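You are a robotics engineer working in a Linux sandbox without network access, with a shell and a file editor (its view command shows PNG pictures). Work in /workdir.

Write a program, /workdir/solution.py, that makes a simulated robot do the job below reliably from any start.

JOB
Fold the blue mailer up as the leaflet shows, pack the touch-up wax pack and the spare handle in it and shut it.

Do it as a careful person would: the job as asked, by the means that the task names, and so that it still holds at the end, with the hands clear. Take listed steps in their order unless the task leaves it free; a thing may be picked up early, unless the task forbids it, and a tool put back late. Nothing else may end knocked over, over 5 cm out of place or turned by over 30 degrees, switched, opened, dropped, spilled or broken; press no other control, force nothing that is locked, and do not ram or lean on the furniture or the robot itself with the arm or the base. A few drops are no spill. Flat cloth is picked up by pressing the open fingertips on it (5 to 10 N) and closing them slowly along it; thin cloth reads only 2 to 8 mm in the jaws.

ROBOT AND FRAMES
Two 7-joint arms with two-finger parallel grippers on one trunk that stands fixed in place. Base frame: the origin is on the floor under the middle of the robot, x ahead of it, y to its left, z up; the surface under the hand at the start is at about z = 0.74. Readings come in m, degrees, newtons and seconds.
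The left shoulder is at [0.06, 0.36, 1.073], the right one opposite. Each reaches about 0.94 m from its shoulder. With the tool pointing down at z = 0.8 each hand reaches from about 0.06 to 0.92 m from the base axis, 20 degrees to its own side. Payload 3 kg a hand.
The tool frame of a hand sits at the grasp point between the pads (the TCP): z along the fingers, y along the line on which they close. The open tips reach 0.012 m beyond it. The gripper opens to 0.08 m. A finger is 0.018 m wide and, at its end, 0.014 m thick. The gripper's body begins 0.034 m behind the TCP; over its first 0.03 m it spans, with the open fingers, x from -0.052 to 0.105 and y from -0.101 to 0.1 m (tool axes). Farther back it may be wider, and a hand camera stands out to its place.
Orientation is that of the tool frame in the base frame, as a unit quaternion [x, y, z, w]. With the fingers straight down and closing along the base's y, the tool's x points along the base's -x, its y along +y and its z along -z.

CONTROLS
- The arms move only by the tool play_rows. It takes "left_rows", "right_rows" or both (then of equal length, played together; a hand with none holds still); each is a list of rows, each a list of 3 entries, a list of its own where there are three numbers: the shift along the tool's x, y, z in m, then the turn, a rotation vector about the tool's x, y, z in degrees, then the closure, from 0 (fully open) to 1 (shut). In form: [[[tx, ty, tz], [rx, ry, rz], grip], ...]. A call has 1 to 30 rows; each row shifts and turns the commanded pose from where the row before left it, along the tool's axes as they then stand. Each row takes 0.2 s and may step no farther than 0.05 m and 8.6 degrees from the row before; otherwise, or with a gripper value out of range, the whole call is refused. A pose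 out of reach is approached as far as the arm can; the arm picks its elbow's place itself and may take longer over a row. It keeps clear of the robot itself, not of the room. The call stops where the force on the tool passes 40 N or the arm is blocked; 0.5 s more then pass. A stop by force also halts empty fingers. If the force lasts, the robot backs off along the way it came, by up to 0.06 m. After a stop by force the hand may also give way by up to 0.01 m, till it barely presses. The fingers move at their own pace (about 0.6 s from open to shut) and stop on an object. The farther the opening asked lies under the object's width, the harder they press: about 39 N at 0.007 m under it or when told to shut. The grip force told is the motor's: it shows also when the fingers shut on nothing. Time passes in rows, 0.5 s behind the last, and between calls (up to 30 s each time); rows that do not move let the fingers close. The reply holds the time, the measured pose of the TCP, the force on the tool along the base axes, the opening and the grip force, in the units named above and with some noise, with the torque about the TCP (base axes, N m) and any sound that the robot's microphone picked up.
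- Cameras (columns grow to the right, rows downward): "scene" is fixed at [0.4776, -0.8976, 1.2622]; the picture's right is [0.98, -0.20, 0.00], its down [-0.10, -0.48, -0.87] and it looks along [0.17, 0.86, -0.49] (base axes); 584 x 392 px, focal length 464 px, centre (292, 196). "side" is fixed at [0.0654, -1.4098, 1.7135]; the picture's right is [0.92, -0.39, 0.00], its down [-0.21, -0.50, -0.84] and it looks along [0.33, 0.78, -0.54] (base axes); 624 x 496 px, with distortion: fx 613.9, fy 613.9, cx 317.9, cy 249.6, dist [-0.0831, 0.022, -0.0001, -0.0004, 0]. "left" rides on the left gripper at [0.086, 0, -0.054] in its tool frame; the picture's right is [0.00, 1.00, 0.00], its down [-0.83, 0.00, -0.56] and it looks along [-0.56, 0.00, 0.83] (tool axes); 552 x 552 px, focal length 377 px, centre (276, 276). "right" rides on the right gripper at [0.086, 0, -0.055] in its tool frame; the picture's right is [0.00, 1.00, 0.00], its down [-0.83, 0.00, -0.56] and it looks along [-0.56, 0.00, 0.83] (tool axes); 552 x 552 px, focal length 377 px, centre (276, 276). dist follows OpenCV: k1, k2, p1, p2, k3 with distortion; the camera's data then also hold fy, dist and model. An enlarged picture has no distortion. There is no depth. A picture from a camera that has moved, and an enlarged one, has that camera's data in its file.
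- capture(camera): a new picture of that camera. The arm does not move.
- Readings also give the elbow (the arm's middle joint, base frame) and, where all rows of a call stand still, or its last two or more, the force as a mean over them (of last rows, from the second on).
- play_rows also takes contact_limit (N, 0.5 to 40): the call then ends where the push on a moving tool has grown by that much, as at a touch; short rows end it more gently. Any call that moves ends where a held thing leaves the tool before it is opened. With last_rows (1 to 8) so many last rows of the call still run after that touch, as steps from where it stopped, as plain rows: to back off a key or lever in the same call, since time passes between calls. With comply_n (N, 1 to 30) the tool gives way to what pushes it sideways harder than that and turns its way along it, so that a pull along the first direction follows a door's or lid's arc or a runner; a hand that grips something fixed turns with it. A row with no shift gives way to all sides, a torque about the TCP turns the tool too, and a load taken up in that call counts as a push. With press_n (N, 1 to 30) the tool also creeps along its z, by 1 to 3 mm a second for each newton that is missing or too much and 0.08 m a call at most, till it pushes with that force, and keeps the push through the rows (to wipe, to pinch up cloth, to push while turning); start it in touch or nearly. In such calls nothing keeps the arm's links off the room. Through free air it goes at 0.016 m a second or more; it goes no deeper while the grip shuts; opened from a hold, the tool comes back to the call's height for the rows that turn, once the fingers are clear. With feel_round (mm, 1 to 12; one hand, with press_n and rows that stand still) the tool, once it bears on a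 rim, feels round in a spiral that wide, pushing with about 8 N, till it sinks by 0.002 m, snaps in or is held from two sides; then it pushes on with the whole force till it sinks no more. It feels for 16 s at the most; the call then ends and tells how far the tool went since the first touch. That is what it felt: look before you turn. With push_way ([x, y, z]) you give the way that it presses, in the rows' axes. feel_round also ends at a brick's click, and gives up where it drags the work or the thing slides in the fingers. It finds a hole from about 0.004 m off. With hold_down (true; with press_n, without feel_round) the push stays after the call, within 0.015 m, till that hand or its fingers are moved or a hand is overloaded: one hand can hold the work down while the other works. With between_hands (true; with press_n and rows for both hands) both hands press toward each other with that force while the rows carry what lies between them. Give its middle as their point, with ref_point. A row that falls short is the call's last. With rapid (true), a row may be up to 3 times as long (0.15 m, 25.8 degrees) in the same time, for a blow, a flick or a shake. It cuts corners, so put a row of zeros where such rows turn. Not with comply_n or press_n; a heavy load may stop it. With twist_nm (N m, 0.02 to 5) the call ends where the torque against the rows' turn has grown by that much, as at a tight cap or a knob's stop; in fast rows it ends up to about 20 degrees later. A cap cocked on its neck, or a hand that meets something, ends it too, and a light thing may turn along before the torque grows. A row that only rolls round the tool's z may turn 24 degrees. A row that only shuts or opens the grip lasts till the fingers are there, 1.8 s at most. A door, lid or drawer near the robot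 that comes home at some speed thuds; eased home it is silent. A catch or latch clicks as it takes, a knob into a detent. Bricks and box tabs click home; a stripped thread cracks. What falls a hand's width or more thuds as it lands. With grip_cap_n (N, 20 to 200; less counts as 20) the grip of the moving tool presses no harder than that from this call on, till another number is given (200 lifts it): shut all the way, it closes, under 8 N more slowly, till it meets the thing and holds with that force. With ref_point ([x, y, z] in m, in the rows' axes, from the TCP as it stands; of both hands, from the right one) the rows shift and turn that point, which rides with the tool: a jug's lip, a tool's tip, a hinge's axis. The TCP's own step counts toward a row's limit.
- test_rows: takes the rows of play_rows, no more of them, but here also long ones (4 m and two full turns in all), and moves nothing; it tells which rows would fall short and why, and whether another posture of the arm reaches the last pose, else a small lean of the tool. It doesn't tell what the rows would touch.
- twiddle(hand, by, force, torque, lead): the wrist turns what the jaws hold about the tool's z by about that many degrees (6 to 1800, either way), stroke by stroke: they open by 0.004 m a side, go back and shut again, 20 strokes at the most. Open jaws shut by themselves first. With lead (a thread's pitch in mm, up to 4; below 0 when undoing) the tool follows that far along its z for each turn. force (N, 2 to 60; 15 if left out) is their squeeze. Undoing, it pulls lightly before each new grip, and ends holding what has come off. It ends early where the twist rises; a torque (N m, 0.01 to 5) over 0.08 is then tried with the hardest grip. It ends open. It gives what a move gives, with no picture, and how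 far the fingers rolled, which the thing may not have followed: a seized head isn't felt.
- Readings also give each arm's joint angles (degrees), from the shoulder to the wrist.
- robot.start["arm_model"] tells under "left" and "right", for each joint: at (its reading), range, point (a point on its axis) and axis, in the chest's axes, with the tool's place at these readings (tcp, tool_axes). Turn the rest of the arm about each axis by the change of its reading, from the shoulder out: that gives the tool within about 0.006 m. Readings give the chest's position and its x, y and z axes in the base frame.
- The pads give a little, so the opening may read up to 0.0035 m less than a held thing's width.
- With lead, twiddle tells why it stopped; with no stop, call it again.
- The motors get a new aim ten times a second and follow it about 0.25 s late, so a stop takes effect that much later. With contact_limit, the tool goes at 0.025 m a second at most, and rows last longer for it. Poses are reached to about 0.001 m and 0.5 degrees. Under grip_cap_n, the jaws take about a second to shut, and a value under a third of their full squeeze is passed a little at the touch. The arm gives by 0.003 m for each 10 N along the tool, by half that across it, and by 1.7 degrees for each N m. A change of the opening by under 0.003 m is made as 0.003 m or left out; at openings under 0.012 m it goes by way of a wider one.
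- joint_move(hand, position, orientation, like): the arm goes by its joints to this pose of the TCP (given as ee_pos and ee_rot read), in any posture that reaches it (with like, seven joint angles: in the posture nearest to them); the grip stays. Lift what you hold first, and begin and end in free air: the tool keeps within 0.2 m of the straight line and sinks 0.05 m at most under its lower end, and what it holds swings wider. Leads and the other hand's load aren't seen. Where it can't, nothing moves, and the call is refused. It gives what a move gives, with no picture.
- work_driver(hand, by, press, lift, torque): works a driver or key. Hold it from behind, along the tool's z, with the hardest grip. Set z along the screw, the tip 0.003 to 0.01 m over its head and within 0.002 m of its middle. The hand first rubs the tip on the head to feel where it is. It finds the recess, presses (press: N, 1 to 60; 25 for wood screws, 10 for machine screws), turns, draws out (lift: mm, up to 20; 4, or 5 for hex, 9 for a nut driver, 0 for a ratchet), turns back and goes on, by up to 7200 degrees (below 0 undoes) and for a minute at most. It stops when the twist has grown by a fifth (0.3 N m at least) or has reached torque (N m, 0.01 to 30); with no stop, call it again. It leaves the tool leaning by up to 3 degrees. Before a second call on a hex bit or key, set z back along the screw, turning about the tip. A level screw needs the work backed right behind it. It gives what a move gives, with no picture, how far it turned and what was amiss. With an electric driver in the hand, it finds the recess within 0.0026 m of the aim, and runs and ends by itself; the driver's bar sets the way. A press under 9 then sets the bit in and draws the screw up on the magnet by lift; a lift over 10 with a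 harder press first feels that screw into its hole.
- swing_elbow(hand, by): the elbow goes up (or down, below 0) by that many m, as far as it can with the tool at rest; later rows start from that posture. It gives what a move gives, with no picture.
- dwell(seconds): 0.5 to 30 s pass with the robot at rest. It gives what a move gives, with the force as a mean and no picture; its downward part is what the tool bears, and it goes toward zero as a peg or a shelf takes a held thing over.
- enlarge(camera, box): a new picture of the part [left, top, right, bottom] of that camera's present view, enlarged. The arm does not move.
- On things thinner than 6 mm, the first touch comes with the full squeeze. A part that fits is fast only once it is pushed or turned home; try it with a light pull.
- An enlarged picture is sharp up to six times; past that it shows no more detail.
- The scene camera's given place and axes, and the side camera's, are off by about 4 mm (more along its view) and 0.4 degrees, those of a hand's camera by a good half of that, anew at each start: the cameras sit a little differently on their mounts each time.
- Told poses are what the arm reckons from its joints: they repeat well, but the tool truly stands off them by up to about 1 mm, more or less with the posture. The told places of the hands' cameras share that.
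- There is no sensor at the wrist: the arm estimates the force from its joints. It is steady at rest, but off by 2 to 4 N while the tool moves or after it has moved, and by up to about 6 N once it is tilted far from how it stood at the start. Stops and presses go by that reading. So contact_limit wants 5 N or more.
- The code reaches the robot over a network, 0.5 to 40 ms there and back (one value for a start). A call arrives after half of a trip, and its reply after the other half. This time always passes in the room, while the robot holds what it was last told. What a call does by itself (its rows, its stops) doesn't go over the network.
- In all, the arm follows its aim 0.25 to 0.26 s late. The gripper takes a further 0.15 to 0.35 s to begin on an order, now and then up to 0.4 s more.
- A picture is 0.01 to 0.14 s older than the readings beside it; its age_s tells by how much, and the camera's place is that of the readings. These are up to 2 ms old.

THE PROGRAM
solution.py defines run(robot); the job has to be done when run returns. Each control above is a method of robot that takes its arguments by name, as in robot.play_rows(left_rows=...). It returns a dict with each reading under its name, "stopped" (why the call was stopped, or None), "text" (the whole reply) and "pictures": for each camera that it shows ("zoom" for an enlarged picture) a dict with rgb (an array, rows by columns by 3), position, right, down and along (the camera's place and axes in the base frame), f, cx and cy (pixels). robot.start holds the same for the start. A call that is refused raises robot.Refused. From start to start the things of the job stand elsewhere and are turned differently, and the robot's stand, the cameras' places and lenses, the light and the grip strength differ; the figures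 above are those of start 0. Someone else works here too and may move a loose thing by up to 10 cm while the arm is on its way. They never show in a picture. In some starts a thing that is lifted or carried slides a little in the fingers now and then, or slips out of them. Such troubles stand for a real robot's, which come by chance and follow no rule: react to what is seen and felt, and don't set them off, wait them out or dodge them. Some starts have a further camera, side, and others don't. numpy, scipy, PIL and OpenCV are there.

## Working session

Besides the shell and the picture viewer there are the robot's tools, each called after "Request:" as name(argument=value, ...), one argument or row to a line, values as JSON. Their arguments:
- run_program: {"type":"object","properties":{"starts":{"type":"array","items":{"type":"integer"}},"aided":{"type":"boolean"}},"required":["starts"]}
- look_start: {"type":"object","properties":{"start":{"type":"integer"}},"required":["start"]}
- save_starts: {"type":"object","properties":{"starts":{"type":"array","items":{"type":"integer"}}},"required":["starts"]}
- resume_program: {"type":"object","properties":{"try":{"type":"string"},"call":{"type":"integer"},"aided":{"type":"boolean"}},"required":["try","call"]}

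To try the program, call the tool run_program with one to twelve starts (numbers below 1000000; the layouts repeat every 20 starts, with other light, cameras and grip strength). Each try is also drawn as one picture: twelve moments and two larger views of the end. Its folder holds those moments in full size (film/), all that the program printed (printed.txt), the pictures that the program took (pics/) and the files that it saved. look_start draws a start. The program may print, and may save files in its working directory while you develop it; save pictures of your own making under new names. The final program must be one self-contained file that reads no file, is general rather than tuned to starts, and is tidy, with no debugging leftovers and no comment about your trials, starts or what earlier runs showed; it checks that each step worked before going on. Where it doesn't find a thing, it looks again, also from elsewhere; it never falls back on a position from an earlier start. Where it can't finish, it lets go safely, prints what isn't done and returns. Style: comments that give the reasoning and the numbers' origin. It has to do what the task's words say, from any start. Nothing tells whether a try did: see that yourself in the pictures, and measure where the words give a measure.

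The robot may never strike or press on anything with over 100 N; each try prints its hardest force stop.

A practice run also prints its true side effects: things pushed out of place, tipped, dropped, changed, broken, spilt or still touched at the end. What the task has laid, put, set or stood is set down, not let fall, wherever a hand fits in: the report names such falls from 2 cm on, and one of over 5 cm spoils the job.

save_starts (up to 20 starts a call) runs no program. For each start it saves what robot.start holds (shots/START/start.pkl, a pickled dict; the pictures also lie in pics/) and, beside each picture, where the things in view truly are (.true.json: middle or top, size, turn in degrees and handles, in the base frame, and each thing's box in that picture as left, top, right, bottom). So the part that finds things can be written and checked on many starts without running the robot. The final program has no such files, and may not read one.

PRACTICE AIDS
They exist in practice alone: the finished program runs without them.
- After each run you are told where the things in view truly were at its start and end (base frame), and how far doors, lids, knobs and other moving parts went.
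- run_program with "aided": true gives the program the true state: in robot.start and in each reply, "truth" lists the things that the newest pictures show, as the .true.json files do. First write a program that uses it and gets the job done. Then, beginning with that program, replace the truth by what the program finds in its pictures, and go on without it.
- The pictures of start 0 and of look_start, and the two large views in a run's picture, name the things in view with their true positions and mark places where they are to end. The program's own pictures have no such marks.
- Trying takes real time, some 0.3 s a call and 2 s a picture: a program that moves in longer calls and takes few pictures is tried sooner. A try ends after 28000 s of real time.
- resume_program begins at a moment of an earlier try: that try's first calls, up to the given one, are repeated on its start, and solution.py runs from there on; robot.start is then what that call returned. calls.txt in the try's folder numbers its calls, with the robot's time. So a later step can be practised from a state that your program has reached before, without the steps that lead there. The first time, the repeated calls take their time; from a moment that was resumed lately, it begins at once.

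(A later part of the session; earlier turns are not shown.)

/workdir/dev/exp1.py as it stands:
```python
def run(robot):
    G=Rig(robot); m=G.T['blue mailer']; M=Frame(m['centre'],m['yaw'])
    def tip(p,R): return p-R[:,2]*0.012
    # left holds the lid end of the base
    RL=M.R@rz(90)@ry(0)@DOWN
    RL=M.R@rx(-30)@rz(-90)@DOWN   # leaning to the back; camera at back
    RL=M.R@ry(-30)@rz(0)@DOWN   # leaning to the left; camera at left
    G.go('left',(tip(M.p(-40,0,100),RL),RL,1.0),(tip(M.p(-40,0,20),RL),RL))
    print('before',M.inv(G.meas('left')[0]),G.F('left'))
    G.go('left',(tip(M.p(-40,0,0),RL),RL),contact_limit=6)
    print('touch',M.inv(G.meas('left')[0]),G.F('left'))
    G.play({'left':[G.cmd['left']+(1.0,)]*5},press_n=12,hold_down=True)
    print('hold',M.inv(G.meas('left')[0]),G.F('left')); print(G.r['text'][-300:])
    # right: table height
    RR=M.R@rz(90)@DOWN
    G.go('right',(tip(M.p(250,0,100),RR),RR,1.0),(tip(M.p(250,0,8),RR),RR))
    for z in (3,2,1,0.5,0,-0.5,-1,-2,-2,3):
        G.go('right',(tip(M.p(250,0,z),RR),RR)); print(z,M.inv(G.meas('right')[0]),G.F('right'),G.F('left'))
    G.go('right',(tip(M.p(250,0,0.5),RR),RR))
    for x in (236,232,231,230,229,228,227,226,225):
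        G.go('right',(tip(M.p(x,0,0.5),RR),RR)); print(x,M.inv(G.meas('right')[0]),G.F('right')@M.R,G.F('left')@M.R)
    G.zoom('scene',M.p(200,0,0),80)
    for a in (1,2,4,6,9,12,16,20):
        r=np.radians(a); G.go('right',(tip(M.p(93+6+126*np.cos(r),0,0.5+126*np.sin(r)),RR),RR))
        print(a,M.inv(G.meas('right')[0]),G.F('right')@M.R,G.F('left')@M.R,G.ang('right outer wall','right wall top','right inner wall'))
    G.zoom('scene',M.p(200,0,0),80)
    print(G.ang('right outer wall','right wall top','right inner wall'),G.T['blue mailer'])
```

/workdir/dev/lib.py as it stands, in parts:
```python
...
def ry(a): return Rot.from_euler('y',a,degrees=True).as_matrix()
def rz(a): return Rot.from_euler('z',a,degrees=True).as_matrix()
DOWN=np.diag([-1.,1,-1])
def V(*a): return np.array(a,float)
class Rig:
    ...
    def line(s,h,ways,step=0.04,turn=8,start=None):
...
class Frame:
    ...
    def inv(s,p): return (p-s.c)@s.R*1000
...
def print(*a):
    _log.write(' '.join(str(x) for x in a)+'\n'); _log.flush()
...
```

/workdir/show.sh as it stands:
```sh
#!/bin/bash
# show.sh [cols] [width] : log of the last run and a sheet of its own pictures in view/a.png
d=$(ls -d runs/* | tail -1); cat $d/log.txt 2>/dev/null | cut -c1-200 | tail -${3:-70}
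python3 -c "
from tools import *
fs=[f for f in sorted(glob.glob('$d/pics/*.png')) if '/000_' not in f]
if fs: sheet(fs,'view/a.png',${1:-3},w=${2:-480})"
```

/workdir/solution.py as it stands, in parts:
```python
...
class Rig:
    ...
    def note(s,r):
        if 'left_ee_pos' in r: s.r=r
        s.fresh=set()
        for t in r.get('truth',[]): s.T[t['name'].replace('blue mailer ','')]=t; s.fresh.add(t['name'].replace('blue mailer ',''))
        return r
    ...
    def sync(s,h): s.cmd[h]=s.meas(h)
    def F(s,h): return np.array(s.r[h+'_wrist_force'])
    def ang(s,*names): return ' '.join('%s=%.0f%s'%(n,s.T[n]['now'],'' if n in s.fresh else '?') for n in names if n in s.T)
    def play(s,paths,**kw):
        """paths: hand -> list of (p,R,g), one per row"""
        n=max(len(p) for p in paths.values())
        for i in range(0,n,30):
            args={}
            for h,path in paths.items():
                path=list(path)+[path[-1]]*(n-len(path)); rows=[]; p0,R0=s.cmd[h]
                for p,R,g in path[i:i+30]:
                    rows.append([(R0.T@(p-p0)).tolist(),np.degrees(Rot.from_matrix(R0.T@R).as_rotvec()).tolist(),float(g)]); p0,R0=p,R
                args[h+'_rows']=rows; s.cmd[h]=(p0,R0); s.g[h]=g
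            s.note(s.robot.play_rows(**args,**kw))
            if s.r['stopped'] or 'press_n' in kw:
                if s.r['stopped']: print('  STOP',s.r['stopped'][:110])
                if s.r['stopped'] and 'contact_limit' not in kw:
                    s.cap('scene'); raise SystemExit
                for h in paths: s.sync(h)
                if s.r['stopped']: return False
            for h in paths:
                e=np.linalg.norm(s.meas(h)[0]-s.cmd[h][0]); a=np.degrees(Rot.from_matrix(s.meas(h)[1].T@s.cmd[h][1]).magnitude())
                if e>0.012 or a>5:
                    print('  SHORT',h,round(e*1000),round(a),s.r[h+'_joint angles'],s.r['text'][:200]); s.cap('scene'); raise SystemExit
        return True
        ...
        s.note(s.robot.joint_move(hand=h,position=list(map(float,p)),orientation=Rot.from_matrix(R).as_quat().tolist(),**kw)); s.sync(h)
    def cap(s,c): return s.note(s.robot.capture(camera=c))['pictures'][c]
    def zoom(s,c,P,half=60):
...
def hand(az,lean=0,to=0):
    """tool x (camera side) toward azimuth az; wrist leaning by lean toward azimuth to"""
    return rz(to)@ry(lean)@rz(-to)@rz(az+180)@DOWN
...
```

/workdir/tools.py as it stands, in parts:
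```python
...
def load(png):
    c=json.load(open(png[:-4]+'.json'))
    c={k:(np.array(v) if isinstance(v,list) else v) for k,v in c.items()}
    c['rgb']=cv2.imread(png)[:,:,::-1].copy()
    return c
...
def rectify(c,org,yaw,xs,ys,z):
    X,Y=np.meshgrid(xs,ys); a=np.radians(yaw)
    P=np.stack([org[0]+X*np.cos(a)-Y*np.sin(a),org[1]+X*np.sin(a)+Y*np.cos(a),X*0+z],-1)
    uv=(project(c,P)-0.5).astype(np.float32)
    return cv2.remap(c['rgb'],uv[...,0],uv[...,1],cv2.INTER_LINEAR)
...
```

View /workdir/view/b.png

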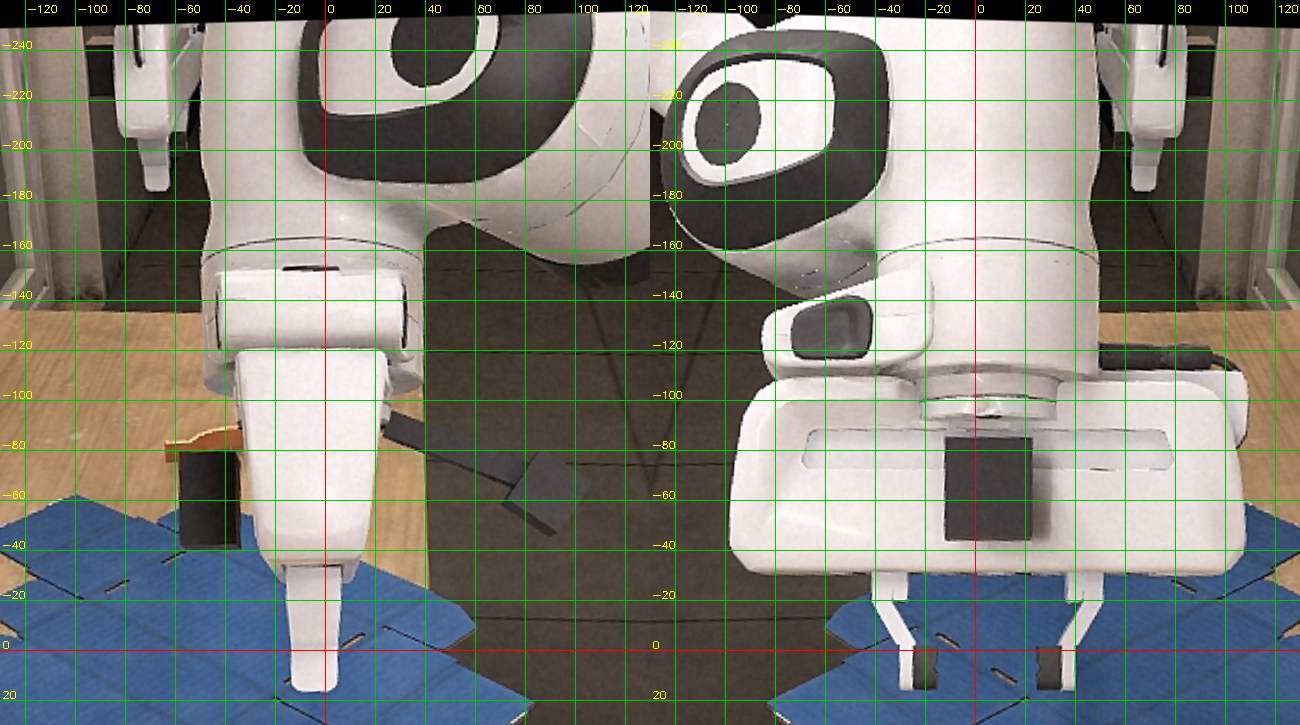

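View /workdir/view/c.png

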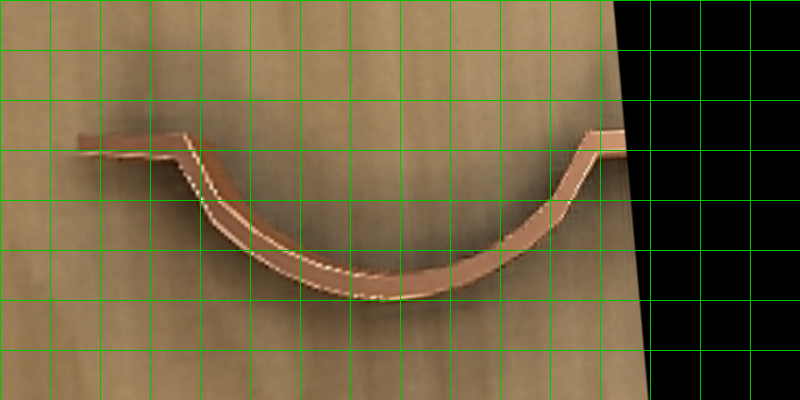

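```bash
cd /workdir
cat > kin.py <<'EOF'
"""offline kinematics and clearance checks (development only)"""
import numpy as np,pickle
from scipy.spatial.transform import Rotation as Rot
_S=pickle.load(open('/workdir/shots/17/start.pkl','rb')); AM=_S['arm_model']; CH=np.array(_S['chest position'])
def _rot(a,t):
    K=np.array([[0,-a[2],a[1]],[a[2],0,-a[0]],[-a[1],a[0],0]]); return np.eye(3)+np.sin(t)*K+(1-np.cos(t))*K@K
class Arm:
    def __init__(s,h):
        m=AM[h]; s.q0=np.radians(m['at']); s.lim=np.radians(m['range']); s.pt=np.array(m['point'])+CH
        s.ax=np.array(m['axis']); s.ax/=np.linalg.norm(s.ax,axis=1)[:,None]; s.tcp=np.array(m['tcp'])+CH; s.R0=Rot.from_matrix(np.array(m['tool_axes']).T).as_matrix()
    def fk(s,q):
        R=np.eye(3); t=np.zeros(3); P=[];A=[]
        for i in range(7):
            p=R@s.pt[i]+t; a=R@s.ax[i]; P.append(p);A.append(a); Q=_rot(a,q[i]-s.q0[i]); R=Q@R; t=Q@(t-p)+p
        return R@s.tcp+t,R@s.R0,np.array(P),np.array(A)
    def ik(s,p,R,q,n=60):
        q=q.copy(); mid=s.lim.mean(1); half=(s.lim[:,1]-s.lim[:,0])/2
        for it in range(n):
            x,Q,P,A=s.fk(q); e=np.r_[p-x,0.3*Rot.from_matrix(R@Q.T).as_rotvec()]
            J=np.vstack([np.cross(A,x-P).T,0.3*A.T]); Ji=J.T@np.linalg.inv(J@J.T+1e-4*np.eye(6))
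            u=(q-mid)/half; g=-0.25*u**7; g[2]-=0.03*q[2]
            dq=Ji@e+((np.eye(7)-np.linalg.pinv(J)@J)@g if it<n-8 else 0); dq*=min(1,0.15/max(1e-9,abs(dq).max()))
            q=np.clip(q+dq,s.lim[:,0],s.lim[:,1])
        x,Q,P,A=s.fk(q); return q,np.linalg.norm(p-x)*1000+np.degrees(Rot.from_matrix(R@Q.T).magnitude())*3
    def solve(s,p,R):
        out=[]
        for q7 in (-150,-60,20,100):
            q=s.q0.copy(); q[6]=np.radians(q7); q,e=s.ik(p,R,q,90)
            if e<1 and not any(abs(q-o).max()<0.3 for o in out): out.append(q)
        return out
ARM={h:Arm(h) for h in('left','right')}
EOF
python3 - <<'EOF'
from kin import *
exec(open('dev/lib.py').read().split("_log=")[0]+"""
def hand(az,lean=0,to=0): return rz(to)@ry(lean)@rz(-to)@rz(az+180)@DOWN
""")
np.set_printoptions(precision=0)
print(AM['right']['range'])
def t(h,p,az,l,to): print(h,p,az,l,to,[np.degrees(q) for q in ARM[h].solve(V(*p),hand(az,l,to))])
for x in (0.42,0.52):
  for y in (-0.1,0.1):
    t('left',(x,y,0.76),-90,35,90); t('left',(x,y,0.76),-90,50,90); t('right',(x,y,0.76),90,35,-90); t('right',(x,y,0.76),90,50,-90)
t('left',(0.3,0,0.76),-90,45,180);t('left',(0.3,0,0.76),90,45,180);t('right',(0.3,0,0.76),90,45,180);t('right',(0.3,0,0.76),-90,45,180)
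t('left',(0.42,0,0.78),-90,0,180);t('right',(0.42,0,0.78),90,0,180)
t('left',(0.6,0.05,0.78),0,25,0);t('right',(0.6,-0.05,0.78),0,25,0);t('left',(0.6,0.05,0.78),180,25,0);t('right',(0.6,-0.05,0.78),180,25,0)
EOF
```

```text
[[-164.0, 164.0], [-99.0, 99.0], [-164.0, 164.0], [6.0, 174.0], [-164.0, 164.0], [-33.0, 179.0], [-209.0, 119.0]]
left (0.42, -0.1, 0.76) -90 35 90 [array([  -1.,   57.,   37.,  117.,  -88.,   -3., -164.]), array([ 42.,  37.,  11., 118.,  99.,  15.,  44.])]
left (0.42, -0.1, 0.76) -90 50 90 [array([ 35.,  38.,  13., 120., 117.,  30.,  22.])]
right (0.42, -0.1, 0.76) 90 35 -90 [array([ 24.,  25.,   8., 141., 100.,  26.,  25.])]
right (0.42, -0.1, 0.76) 90 50 -90 [array([ 16.,  27.,   8., 142., 104.,  43.,  13.])]
left (0.42, 0.1, 0.76) -90 35 90 [array([ 24.,  25.,   8., 141., 100.,  26.,  25.])]
left (0.42, 0.1, 0.76) -90 50 90 [array([ 17.,  27.,   8., 142., 104.,  43.,  14.])]
right (0.42, 0.1, 0.76) 90 35 -90 [array([  -1.,   57.,   37.,  117.,  -88.,   -3., -164.]), array([ 43.,  37.,  11., 118.,  99.,  15.,  44.]), array([ 24.,  42.,  31., 117.,  93.,   4.,  41.])]
right (0.42, 0.1, 0.76) 90 50 -90 [array([   9.,   57.,   24.,  121.,  -62.,  -30., -188.]), array([ 35.,  38.,  13., 120., 117.,  30.,  22.])]
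left (0.52, -0.1, 0.76) -90 35 90 [array([ -18.,   76.,   56.,  108.,  -75.,   19., -195.]), array([ 40.,  43.,   5., 107.,  79.,  22.,  60.])]
left (0.52, -0.1, 0.76) -90 50 90 [array([ -24.,   87.,   58.,  108.,  -77.,    9., -204.]), array([ 30.,  44.,  11., 107.,  98.,  31.,  36.])]
right (0.52, -0.1, 0.76) 90 35 -90 [array([ 21.,  32.,   5., 127.,  82.,  29.,  39.])]
right (0.52, -0.1, 0.76) 90 50 -90 [array([ 14.,  34.,   6., 127.,  91.,  43.,  25.])]
left (0.52, 0.1, 0.76) -90 35 90 [array([ 21.,  32.,   6., 127.,  81.,  29.,  39.])]
left (0.52, 0.1, 0.76) -90 50 90 [array([ 14.,  34.,   6., 127.,  91.,  43.,  25.])]
right (0.52, 0.1, 0.76) 90 35 -90 [array([ -18.,   76.,   56.,  107.,  -75.,   19., -195.]), array([ 40.,  43.,   5., 107.,  79.,  22.,  60.])]
right (0.52, 0.1, 0.76) 90 50 -90 [array([ -24.,   87.,   57.,  108.,  -77.,    9., -204.]), array([ 30.,  45.,  12., 107.,  98.,  30.,  36.])]
left (0.3, 0, 0.76) -90 45 180 [array([  56.,   25.,    9.,  143., -104.,   45., -107.]), array([126.,  58., -36., 130., 119., -16.,  73.]), array([-29., -76., 129., 142.,  91.,  12., 118.])]
left (0.3, 0, 0.76) 90 45 180 [array([-42., -60., 120., 152., -26.,  -8.,  30.]), array([  49.,   26.,   16.,  144., -105.,   48.,   72.])]
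right (0.3, 0, 0.76) 90 45 180 [array([  58.,   25.,    7.,  143., -103.,   44., -107.]), array([126.,  59., -36., 130., 121., -16.,  71.])]
right (0.3, 0, 0.76) -90 45 180 [array([  60.,   25.,    5.,  143., -103.,   43.,   73.])]
left (0.42, 0, 0.78) -90 0 180 [array([ -15.,   47.,   55.,  129.,  -66.,   41., -182.]), array([102.,  44., -51., 129.,  62.,  38.,  94.])]
right (0.42, 0, 0.78) 90 0 180 [array([ -15.,   47.,   55.,  128.,  -66.,   41., -182.]), array([102.,  44., -52., 129.,  62.,  38.,  94.])]
left (0.6, 0.05, 0.78) 0 25 0 [array([  17.,   49.,   12.,   87.,    2.,   67., -154.])]
right (0.6, -0.05, 0.78) 0 25 0 [array([  17.,   50.,   13.,   87.,    2.,   67., -154.])]
left (0.6, 0.05, 0.78) 180 25 0 [array([28., 49., -1., 87., 13., 68., 19.])]
right (0.6, -0.05, 0.78) 180 25 0 [array([29., 49., -3., 87., 14., 68., 19.])]
```

```bash
cd /workdir
python3 - <<'EOF'
from tools import *
T=[]
for s in range(20):
    c=load(f'shots/{s}/pics/000_side.png')
    im=rectify(c,(0,0),0,np.arange(0.3,1.3,0.004),np.arange(0.8,-0.8,-0.004),0.74)[:,:,::-1].copy()
    for x in (0.44,0.49,0.54): 
        u=int((x-0.3)/0.004); cv2.line(im,(u,0),(u,60),(0,255,0),1); cv2.line(im,(u,300),(u,399),(0,255,0),1)
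    for y in (-0.5,0.5): v=int((0.8-y)/0.004); cv2.line(im,(0,v),(40,v),(0,0,255),1)
    cv2.putText(im,str(s),(4,16),0,0.6,(0,255,255),2); T.append(im)
T.append(T[0]*0)
cv2.imwrite('view/b.png',np.vstack([np.hstack(T[i:i+7]) for i in range(0,21,7)]))
EOF
```

```text
(no output)
```

View /workdir/view/b.png

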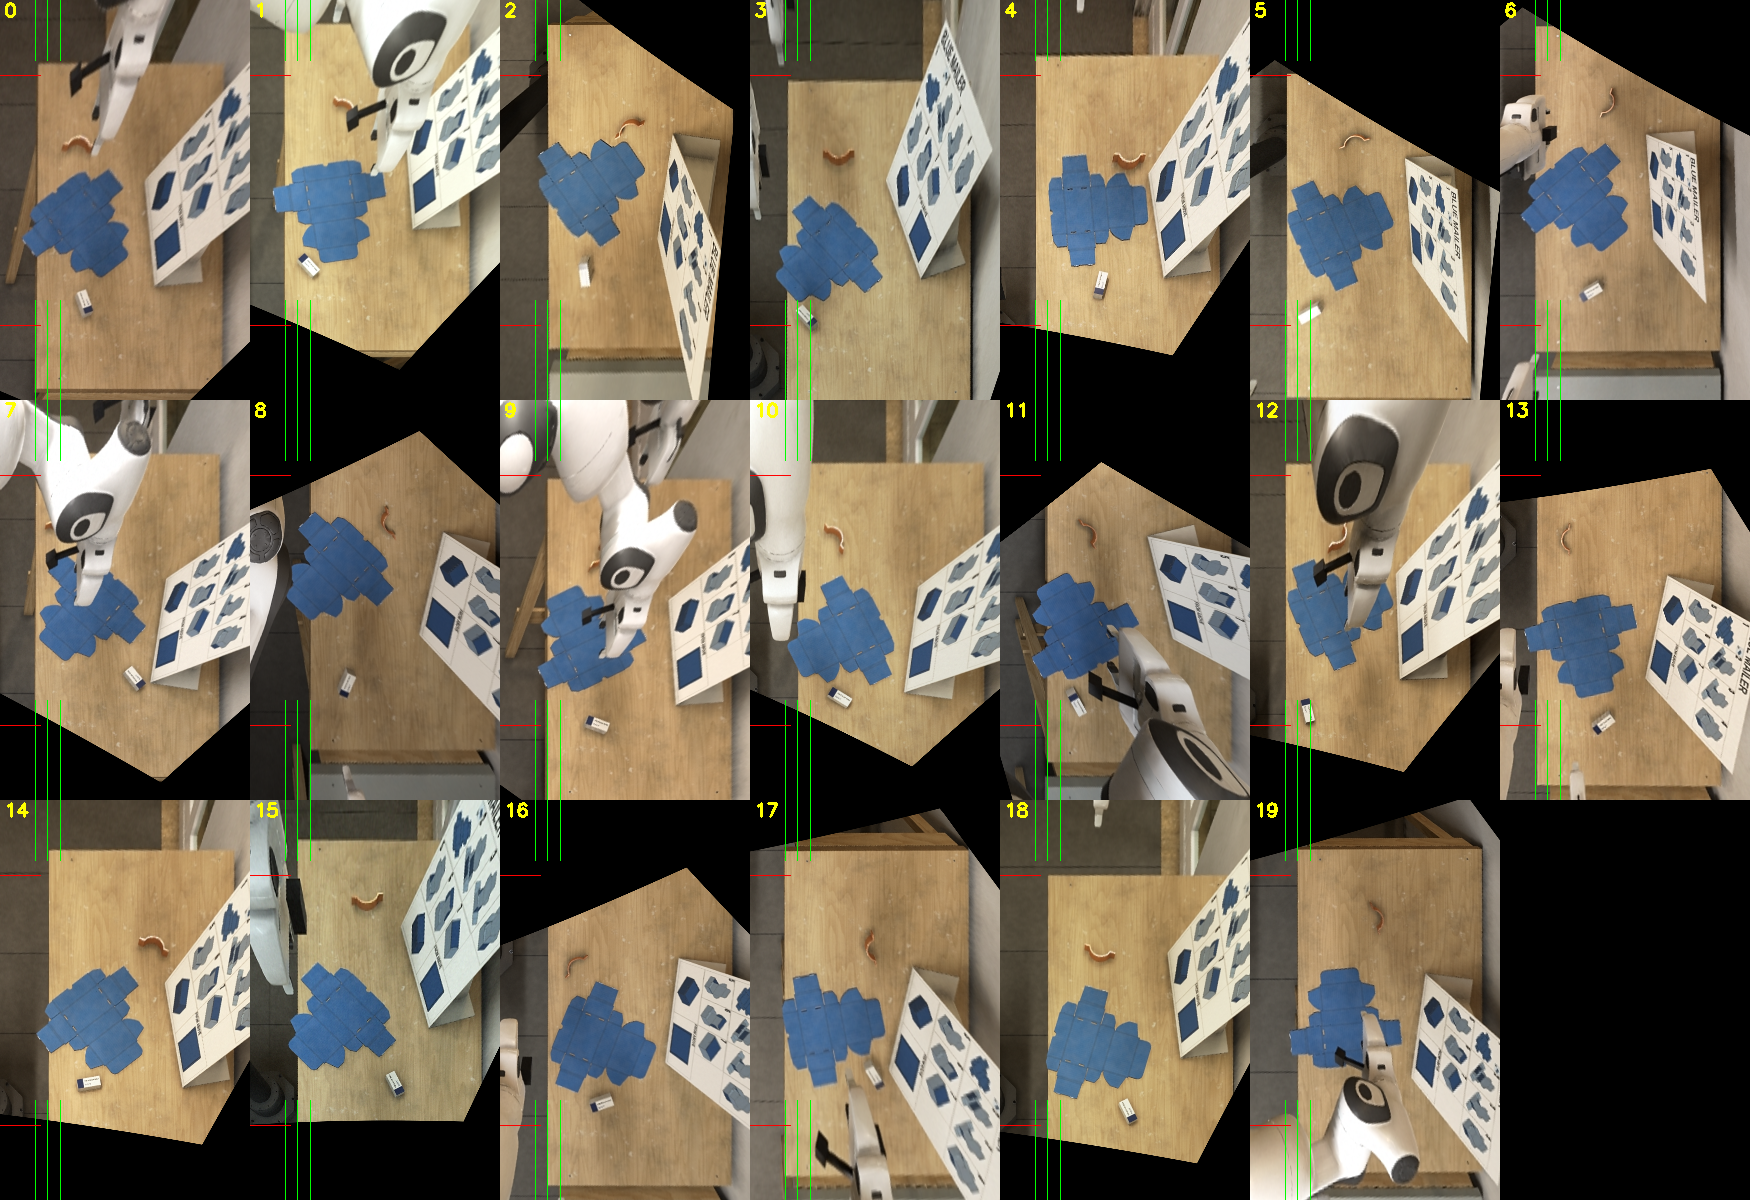

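```bash
cd /workdir && cat > dev/lib.py <<'EOF'
import numpy as np, pickle
from scipy.spatial.transform import Rotation as Rot
np.set_printoptions(precision=1,suppress=True,linewidth=200)
def rx(a): return Rot.from_euler('x',a,degrees=True).as_matrix()
def ry(a): return Rot.from_euler('y',a,degrees=True).as_matrix()
def rz(a): return Rot.from_euler('z',a,degrees=True).as_matrix()
def sin(a): return np.sin(np.radians(a))
def cos(a): return np.cos(np.radians(a))
def V(*a): return np.array(a,float)
DOWN=np.diag([-1.,1,-1]); SIDE={'left':1,'right':-1}; OTHER={'left':'right','right':'left'}
def hand(az,lean=0,to=0):
    """tool x (camera side) toward azimuth az; wrist leaning by lean toward azimuth to"""
    return rz(to)@ry(lean)@rz(-to)@rz(az+180)@DOWN
def split(h,R):
    w=-R[:,2]; lean=np.degrees(np.arccos(np.clip(w[2],-1,1))); to=np.degrees(np.arctan2(w[1],w[0]))
    x=rz(to)@ry(-lean)@rz(-to)@R[:,0]; az=SIDE[h]*np.degrees(np.arctan2(x[1],x[0]))
    return V(SIDE[h]*((az+75)%360-75),lean*cos(to),lean*sin(to))
def join(o): return hand(o[0],np.hypot(o[1],o[2]),np.degrees(np.arctan2(o[2],o[1])))
class Frame:
    def __init__(s,x,y,yaw): s.c=V(x,y,740); s.R=rz(yaw); s.yaw=yaw
    def p(s,*a): return s.c+s.R@V(*a)
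    def inv(s,p): return (p-s.c)@s.R
    def pose(s,at,R,point=(0,0,12)):
        R=s.R@R; return s.p(*at)-R@V(*point),R
    def __repr__(s): return '(%.1f %.1f %.1f)'%(s.c[0],s.c[1],s.yaw)
class Rig:
    def __init__(s,robot):
        s.robot=robot; s.r=robot.start; s.cmd={}; s.g={}; s.T={}; s.shots=[]
        for h in SIDE: s.sync(h); s.g[h]=float(np.clip(s.r[h+'_width']*1000,0,80)) if s.r[h+'_gripper_force']<5 else 0
        s.note(s.r)
    def note(s,r):
        if 'left_ee_pos' in r: s.r=r
        s.fresh=set()
        for t in r.get('truth',[]): n=t['name'].replace('blue mailer ',''); s.T[n]=t; s.fresh.add(n)
        return r
    def meas(s,h): return np.array(s.r[h+'_ee_pos'])*1000,Rot.from_quat(s.r[h+'_ee_rot']).as_matrix()
    def sync(s,h): s.cmd[h]=s.meas(h)
    def F(s,h): return np.array(s.r[h+'_wrist_force'])
    def ang(s,*names): return ' '.join('%s=%.0f%s'%(''.join(w[0] for w in n.split()),s.T[n]['now'],'' if n in s.fresh else '?') for n in names if n in s.T)
    def play(s,paths,**kw):
        n=max(len(p) for p in paths.values())
        for i in range(0,n,30):
            args={}
            for h,path in paths.items():
                path=list(path)+[path[-1]]*(n-len(path)); rows=[]; p0,R0=s.cmd[h]
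                for p,R,g in path[i:i+30]:
                    rows.append([(R0.T@(p-p0)/1000).tolist(),np.degrees(Rot.from_matrix(R0.T@R).as_rotvec()).tolist(),float(1-g/80)]); p0,R0=p,R
                args[h+'_rows']=rows; s.cmd[h]=(p0,R0); s.g[h]=g
            s.note(s.robot.play_rows(**args,**kw))
            if s.r['stopped']:
                print('  STOP',s.r['stopped'][:150])
                if 'contact_limit' not in kw: s.cap('side'); raise SystemExit
                for h in paths: s.sync(h)
                return False
            for h in paths:
                e=np.linalg.norm(s.meas(h)[0]-s.cmd[h][0]); a=np.degrees(Rot.from_matrix(s.meas(h)[1].T@s.cmd[h][1]).magnitude())
                if e>12 or a>5:
                    print('  SHORT',h,round(e),round(a),s.r[h+'_joint angles']); s.cap('side'); raise SystemExit
        return True
    def line(s,h,ways,step=40,turn=8,n=None):
        p0,R0=s.cmd[h]; g=s.g[h]; out=[]
        for w in ways:
            p,R=w[0],w[1]; g=w[2] if len(w)>2 else g
            o0,o1=split(h,R0),split(h,R); d=o1-o0
            k=n or max(1,int(np.ceil(max(np.linalg.norm(p-p0)/step,(abs(d[0])+np.hypot(d[1],d[2]))/turn)-1e-6)))
            out+=[(p0+(p-p0)*j/k,join(o0+d*j/k),g) for j in range(1,k+1)]
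            p0,R0=p,R
        return out
    def go(s,h,*ways,step=40,turn=8,**kw): return s.play({h:s.line(h,ways,step,turn)},**kw)
    def both(s,ways,step=40,turn=8,**kw):
        n=max(len(s.line(h,[w],step,turn)) for h,w in ways.items())
        return s.play({h:s.line(h,[w],n=n) for h,w in ways.items()},**kw)
    def grip(s,h,g,**kw): return s.play({h:[s.cmd[h]+(g,)]},**kw)
    def wait(s,t): s.note(s.robot.dwell(seconds=t))
    def up(s,h,z): p,R=s.cmd[h]; return V(p[0],p[1],max(p[2],740+z)),R
    def cap(s,c):
        r=s.note(s.robot.capture(camera=c)); return r['pictures'][c]
    def zoom(s,c,P,half=60):
        cam=s.robot.start['pictures'][c] if c in s.robot.start['pictures'] else s.cap(c)
        d=P/1000-cam['position']; u=cam['f']*d@cam['right']/(d@cam['along'])+cam['cx']; v=cam['f']*d@cam['down']/(d@cam['along'])+cam['cy']
        H,W=cam['rgb'].shape[:2]; hv=half*H/W
        u=np.clip(u,half,W-half); v=np.clip(v,hv,H-hv)
        return s.note(s.robot.enlarge(camera=c,box=[int(u-half),int(v-hv),int(u+half),int(v+hv)]))
    def frame(s):
        """the base's true pose, the yaw refined from the pivots that ride on the base"""
        m=s.T['blue mailer']; A=[(0,0)]; B=[m['centre'][:2]]
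        for n,q in (('front wall',(0,-54)),('back wall',(0,54)),('right outer wall',(93.2,0)),('left outer wall',(-93.2,0))):
            if n in s.fresh: A.append(q); B.append(s.T[n]['pivot'][:2])
        A=np.array(A,float); B=np.array(B)*1000; a=A-A.mean(0); b=B-B.mean(0); yaw=m['yaw']
        if len(A)>2: yaw+=np.clip((np.degrees(np.arctan2((a[:,0]*b[:,1]-a[:,1]*b[:,0]).sum(),(a*b).sum()))-yaw+180)%360-180,-0.5,0.5)
        c=(B-A@rz(yaw)[:2,:2].T).mean(0); return Frame(c[0],c[1],yaw)
_log=open('log.txt','w')
def print(*a):
    _log.write(' '.join(str(x) for x in a)+'\n'); _log.flush()
def rest(h): return V(400,SIDE[h]*330,1000),hand(SIDE[h]*150)
EOF
cat > dev/steps.py <<'EOF'
EDGE=490
def cage(G,M,T):
    """slide the flat blank from M to T between two fingertips in opposite inside corners"""
    turn=(T.yaw-M.yaw+180)%360-180; best=None
    for sx in (1,-1):
        for back in ((sx*139.4,55.3),(sx*77.3,None)):
            d=V(back[0],back[1] or 215,0)-V(-sx*139.4,-55.3,0); d=rz(M.yaw+turn/2)@d
            score=abs(d[1])/np.linalg.norm(d)
            if best is None or score>best[0]: best=(score,sx,back,'left' if d[1]>0 else 'right')
    _,sx,back,hb=best; hf=OTHER[hb]
    az={h:min((0,90,180,270),key=lambda a:abs((M.yaw+turn/2+a-SIDE[h]*120+180)%360-180)) for h in SIDE}
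    def spot(h,c):
        hx,hy=(9,14) if az[h]%180==0 else (14,9)
        if h==hf: return -sx*(139.4+hx+c),-(55.3+hy+c)
        if back[1]: return sx*(139.4+hx+c),55.3+hy+c
        return sx*(77.3+hx+c),213.6+hy+c*0.7
    def at(F,c,z): return {h:F.pose(spot(h,c)+(z,),hand(az[h]))+(0,) for h in SIDE}
    G.both(at(M,8,120)); G.both(at(M,8,25)); G.both(at(M,8,1.2),step=8); G.both(at(M,0.8,1.2),step=3)
    n=int(np.ceil(max(abs(turn)/4,np.linalg.norm(T.c-M.c)/15)))
    Fs=[Frame(*(M.c+(T.c-M.c)*k/n)[:2],M.yaw+turn*k/n) for k in range(1,n+1)]
    G.play({h:[at(F,0.8,1.2)[h] for F in Fs] for h in SIDE})
    print('caged',G.F('left'),G.F('right'))
    G.both(at(T,6,1.2),step=3); G.both(at(T,6,100))
def press(G,h,M,at,R,g,force=14,high=100):
    drop=9*np.sqrt(1-min(1,R[2,2]**2))
    P=lambda z: M.pose((at[0],at[1],at[2]+drop+z),R)+(g,)
    G.go(h,P(high),P(12)); G.go(h,P(2),step=5); f0=G.F(h)[2]
    for d in np.arange(3,10.1,1.5):
        G.go(h,P(-d),step=3)
        if G.F(h)[2]-f0>force-2: break
    print('press',d,G.F(h),f0)
def ramp(M,hinge,out,x,a,r,lean):
    """pose with the fingertips on the outer face of a flap at angle a, r from its hinge (out=+-1: flap lies toward +-y)"""
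    R=hand(-90*out,lean,90*out); n=V(0,-out*sin(a),cos(a))
    at=V(x,hinge+out*r*cos(a),1.5+r*sin(a))-1.5*n
    return M.pose(at,R,(9*np.clip(8*n@R[:,0],-1,1),0,12))
def front_wall(G,M):
    st=lambda t: print(t,G.F('right')@M.R,G.F('left')@M.R,G.ang('front wall','right front ear'),G.frame())
    press(G,'left',M,(0,18,3),hand(-90,35,90),80)
    R=hand(90,45,-90); P=lambda y,z: M.pose((0,y,z),R,(9,0,12))+(30,)
    G.go('right',P(-135,100),P(-135,-14)); G.go('right',P(-107,-14),step=10)
    A=lambda a: ramp(M,-54,-1,0,a,np.interp(a,(0,60),(53,48)),np.interp(a,(90,145),(45,25)))
    G.go('right',*[A(a) for a in np.arange(-8,135,6)]); st('130')
    for a in (140,146):
        G.go('right',A(a),step=2); st(a)
    G.wait(4); st('held')
    G.go('right',*[A(a) for a in np.arange(140,65,-8)]); st('free')
    G.both({'right':G.up('right',120),'left':G.up('left',120)})
def clamp_pose(M,sx,z=48): return M.pose((sx*60,-54,z),hand(90-90*sx,20,90-90*sx),(0,0,0))
def clamp(G,h,M,sx):
    G.go(h,clamp_pose(M,sx,150)+(50,),clamp_pose(M,sx,85)); G.go(h,clamp_pose(M,sx),step=8); G.grip(h,0)
    print('clamp',G.r[h+'_width'],G.F(h),G.frame(),G.ang('front wall'))
def carry(G,h,M,T,sx):
    turn=(T.yaw-M.yaw+180)%360-180; n=int(np.ceil(max(abs(turn)/5,np.linalg.norm(T.c-M.c)/15)))
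    G.play({h:[clamp_pose(Frame(*(M.c+(T.c-M.c)*k/n)[:2],M.yaw+turn*k/n),sx)+(0,) for k in range(1,n+1)]})
    print('carried',T,G.frame(),G.T['blue mailer']['tilt'],G.F(h))
def unclamp(G,h):
    G.grip(h,40); G.go(h,G.up(h,150))
def back_wall(G,M):
    st=lambda t: print(t,G.F('left')@M.R,G.F('right')@M.R,G.ang('back wall','lid','tuck flap','left outer wall'),G.frame(),G.T['blue mailer']['tilt'])
    G.go('right',M.pose((-175,0,160),hand(180,20,180))+(80,))
    press(G,'right',M,(-178,0,3),hand(180,20,180),80)
    x=-25; R=hand(-90,50,90); P=lambda y,z: M.pose((x,y,z),R,(9,0,12))+(0,)
    G.go('left',P(300,100),P(300,-18)); G.cap('left'); G.go('left',P(263,-18),step=10)
    A=lambda a,r,lean: ramp(M,54,1,x,a,r,lean)
    a0=-4
    for a1 in (10,25,50,75,95):
        G.go('left',*[A(a,np.interp(a,(0,60),(209,190)),np.interp(a,(0,90),(50,60))) for a in np.linspace(a0,a1,7)[1:]]); a0=a1; st(a1)
    G.zoom('side',M.p(0,54,100),110)
    G.go('left',A(95,50,60),step=15); st('slid')
    B=lambda a: A(a,50,np.interp(a,(95,145),(60,25)))
    G.go('left',*[B(a) for a in np.arange(100,135,6)]); st(130)
    for a in (140,146):
        G.go('left',B(a),step=2); st(a)
    G.zoom('side',M.p(0,54,100),110)
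    G.wait(4); st('held')
    G.go('left',*[B(a) for a in np.arange(140,94,-5)],A(80,50,68),M.pose((x,100,55),hand(-90,68,90))); st('free')
    G.go('left',M.pose((x,170,150),hand(-90,50,90)),rest('left')); G.go('right',G.up('right',150))
EOF
cat > dev/run.py <<'EOF'
def run(robot):
    G=Rig(robot); G.both({h:G.up(h,200) for h in SIDE})
    A=Frame(EDGE+55,-30,-60); B=Frame(EDGE+170,0,45)
    cage(G,G.frame(),A); G.both({h:rest(h) for h in SIDE}); G.cap('side'); M=G.frame(); print('A',A,M)
    front_wall(G,M); G.go('left',rest('left')); M=G.frame()
    clamp(G,'right',M,1); carry(G,'right',M,B,1); unclamp(G,'right'); M=G.frame()
    back_wall(G,M); G.cap('side')
EOF
cat > build.sh <<'EOF'
#!/bin/bash
cd /workdir; cat dev/lib.py dev/steps.py dev/run.py > solution.py; python3 -m py_compile solution.py
EOF
chmod +x build.sh; ./build.sh
```

```text
(no output)
```

Request:
run_program(
  starts=[19],
  aided=true,
)

```text
start 19: the program ran to its end; ended at 32 s after 18 calls; force stops 1, the hardest at 133 N; side effects: spares box is still touched; picture: runs/020_start19/film.png
truly, at the start (base frame, m): blue mailer middle [0.681, -0.153, 0.741], turned 5.0 degrees; touch-up wax pack middle [0.759, -0.361, 0.749], turned -13.0 degrees; blue mailer inside top [0.681, -0.149, 0.743], turned 5.0 degrees; spare handle middle [0.811, 0.333, 0.749], turned 105.0 degrees; blue mailer tuck flap middle [0.658, 0.093, 0.741], turned to -0.0 degrees (shut 90.0, open 0.0); blue mailer lid middle [0.665, 0.014, 0.741], turned to -0.0 degrees (shut 90.0, open 0.0); blue mailer left front ear middle [0.576, -0.246, 0.741], turned to -0.0 degrees (shut 90.0, open 0.0); blue mailer right lid wing middle [0.769, 0.024, 0.741], turned to 0.0 degrees (shut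 90.0, open 0.0); blue mailer left lid wing middle [0.561, 0.004, 0.741], turned to 0.0 degrees (shut 90.0, open 0.0); blue mailer left wall top middle [0.524, -0.168, 0.741], turned to -0.0 degrees (shut 90.0, open 0.0); blue mailer left inner wall middle [0.491, -0.171, 0.741], turned to -0.0 degrees (shut 90.0, open 0.0); blue mailer front wall middle [0.689, -0.237, 0.741], turned to 0.0 degrees (shut 90.0, open 0.0); blue mailer left outer wall middle [0.558, -0.164, 0.741], turned to -0.0 degrees (shut 90.0, open 0.0); blue mailer back wall middle [0.673, -0.068, 0.741], turned to -0.0 degrees (shut 90.0, open 0.0); blue mailer right back ear middle [0.786, -0.059, 0.741], turned to 0.0 degrees (shut 90.0, open 0.0); blue mailer left back ear middle [0.56, -0.081, 0.741], turned to 0.0 degrees (shut 90.0, open 0.0)
truly, at the end (base frame, m): blue mailer middle [0.688, -0.148, 0.742], turned -2.0 degrees; touch-up wax pack middle [0.759, -0.361, 0.749], turned -13.0 degrees; spare handle middle [0.811, 0.333, 0.749], turned 105.0 degrees; blue mailer back wall middle [0.692, -0.063, 0.741], turned to -0.0 degrees (shut 90.0, open 0.0); blue mailer front wall middle [0.685, -0.232, 0.742], turned to 0.0 degrees (shut 90.0, open 0.0); blue mailer right outer wall middle [0.812, -0.152, 0.742], turned to 0.0 degrees (shut 90.0, open 0.0); blue mailer left outer wall middle [0.564, -0.143, 0.742], turned to 0.0 degrees (shut 90.0, open 0.0); blue mailer right back ear middle [0.805, -0.069, 0.742], turned to 0.0 degrees (shut 90.0, open 0.0); blue mailer left back ear middle [0.578, -0.06, 0.742], turned to 0.0 degrees (shut 90.0, open 0.0); blue mailer left front ear middle [0.571, -0.226, 0.742], turned to 0.0 degrees (shut 90.0, open 0.0); blue mailer lid middle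 [0.695, 0.02, 0.741], turned to 0.0 degrees (shut 90.0, open 0.0); blue mailer right wall top middle [0.846, -0.154, 0.742], turned to -0.0 degrees (shut 90.0, open 0.0); blue mailer left wall top middle [0.53, -0.141, 0.742], turned to -0.0 degrees (shut 90.0, open 0.0); blue mailer right lid wing middle [0.799, 0.016, 0.741], turned to 0.0 degrees (shut 90.0, open 0.0); blue mailer left lid wing middle [0.59, 0.024, 0.741], turned to 0.0 degrees (shut 90.0, open 0.0); blue mailer right inner wall middle [0.879, -0.155, 0.742], turned to -0.0 degrees (shut 90.0, open 0.0)
truly, parts that move: blue mailer tuck flap turns from 90 (shut) to 0 (open) degrees: -0 at the start, -0 to -0 on the way, -0 at the end; blue mailer lid turns from 90 (shut) to 0 (open) degrees: -0 at the start, -0 to -0 on the way, 0 at the end; blue mailer left front ear turns from 90 (shut) to 0 (open) degrees: -0 at the start, -0 to -0 on the way, 0 at the end; blue mailer right lid wing turns from 90 (shut) to 0 (open) degrees: 0 at the start, 0 to 0 on the way, 0 at the end; blue mailer left lid wing turns from 90 (shut) to 0 (open) degrees: 0 at the start, 0 to 0 on the way, 0 at the end; blue mailer left wall top turns from 90 (shut) to 0 (open) degrees: -0 at the start, -0 to -0 on the way, -0 at the end; blue mailer left inner wall turns from 90 (shut) to 0 (open) degrees: -0 at the start, -0 to -0 on the way, -0 at the end; blue mailer front wall turns from 90 (shut) to 0 (open) degrees: 0 at the start, 0 to 0 on the way, 0 at the end
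```

```bash
cd /workdir && ./show.sh
```

```text
caged [-0.3  0.1  0. ] [ 0.4 -0.3 -0.7]
A (545.0 -30.0 -60.0) (687.4 -147.1 -2.1)
press 7.5 [-2.8 -0.3 13.2] -0.8
  STOP stopped in row 24 (right hand): the force on the tool passed its limit at 133 N (the readings are from after the stop); the commanded pose is now the 
```

View /workdir/runs/020_start19/film.png

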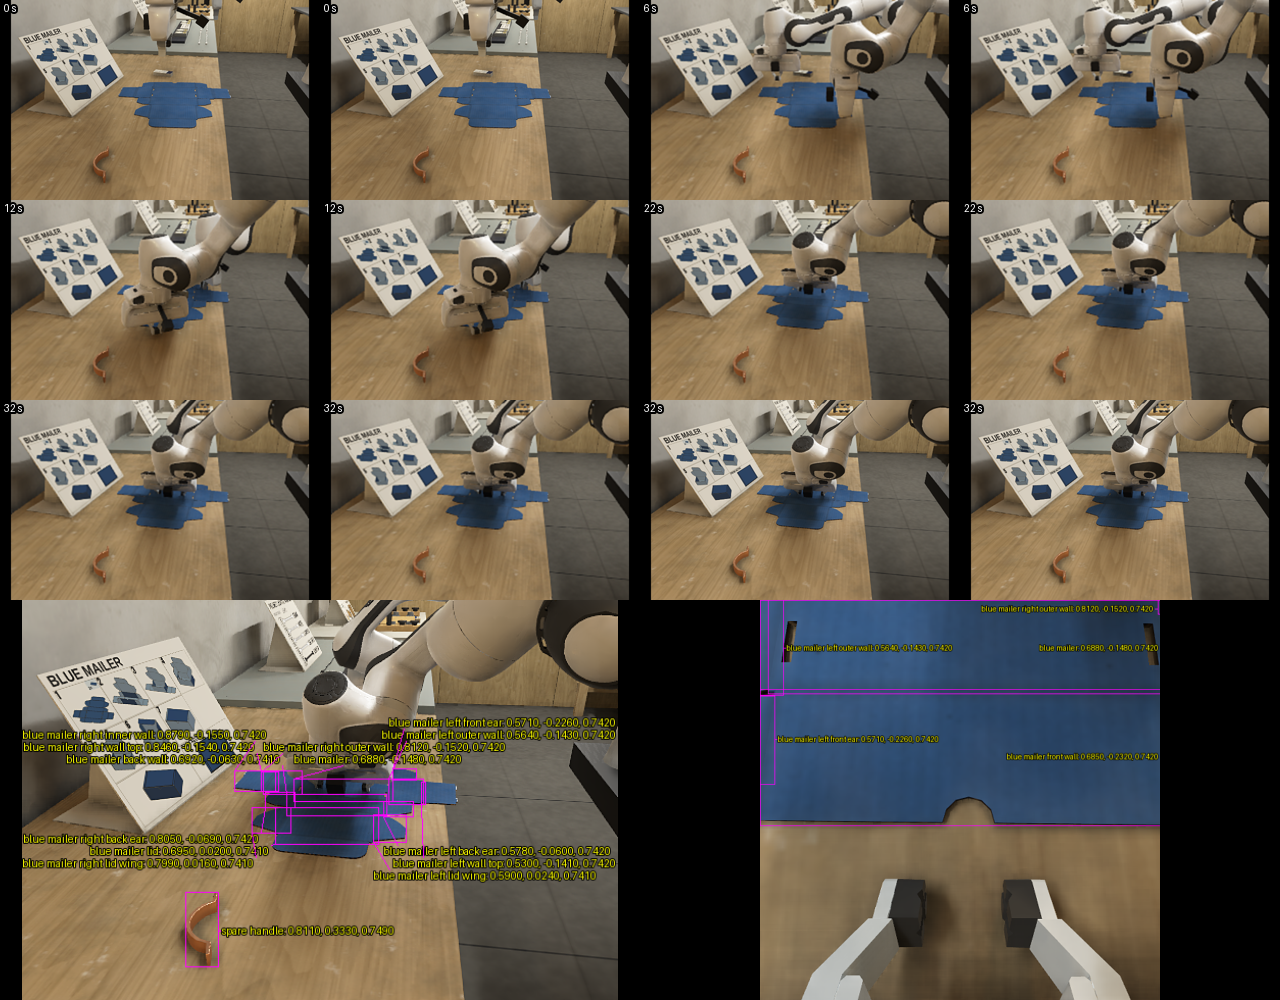

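```bash
cd /workdir && cat runs/020_start19/calls.txt | tr '\n' ';'; ls runs/020_start19/film
```

```text
1 0.8 s play_rows;2 4.0 s play_rows;3 5.8 s play_rows;4 6.9 s play_rows;5 8.3 s play_rows;6 12.2 s play_rows;7 13.3 s play_rows;8 14.5 s play_rows;9 17.0 s play_rows;10 17.1 s capture;11 22.2 s play_rows;12 23.1 s play_rows;13 24.1 s play_rows;14 24.8 s play_rows;15 25.6 s play_rows;16 26.3 s play_rows;17 31.9 s play_rows;18 31.9 s capture;00_0s.png
01_0s.png
02_6s.png
03_6s.png
04_12s.png
05_12s.png
06_22s.png
07_22s.png
08_32s.png
09_32s.png
10_32s.png
11_32s.png
```

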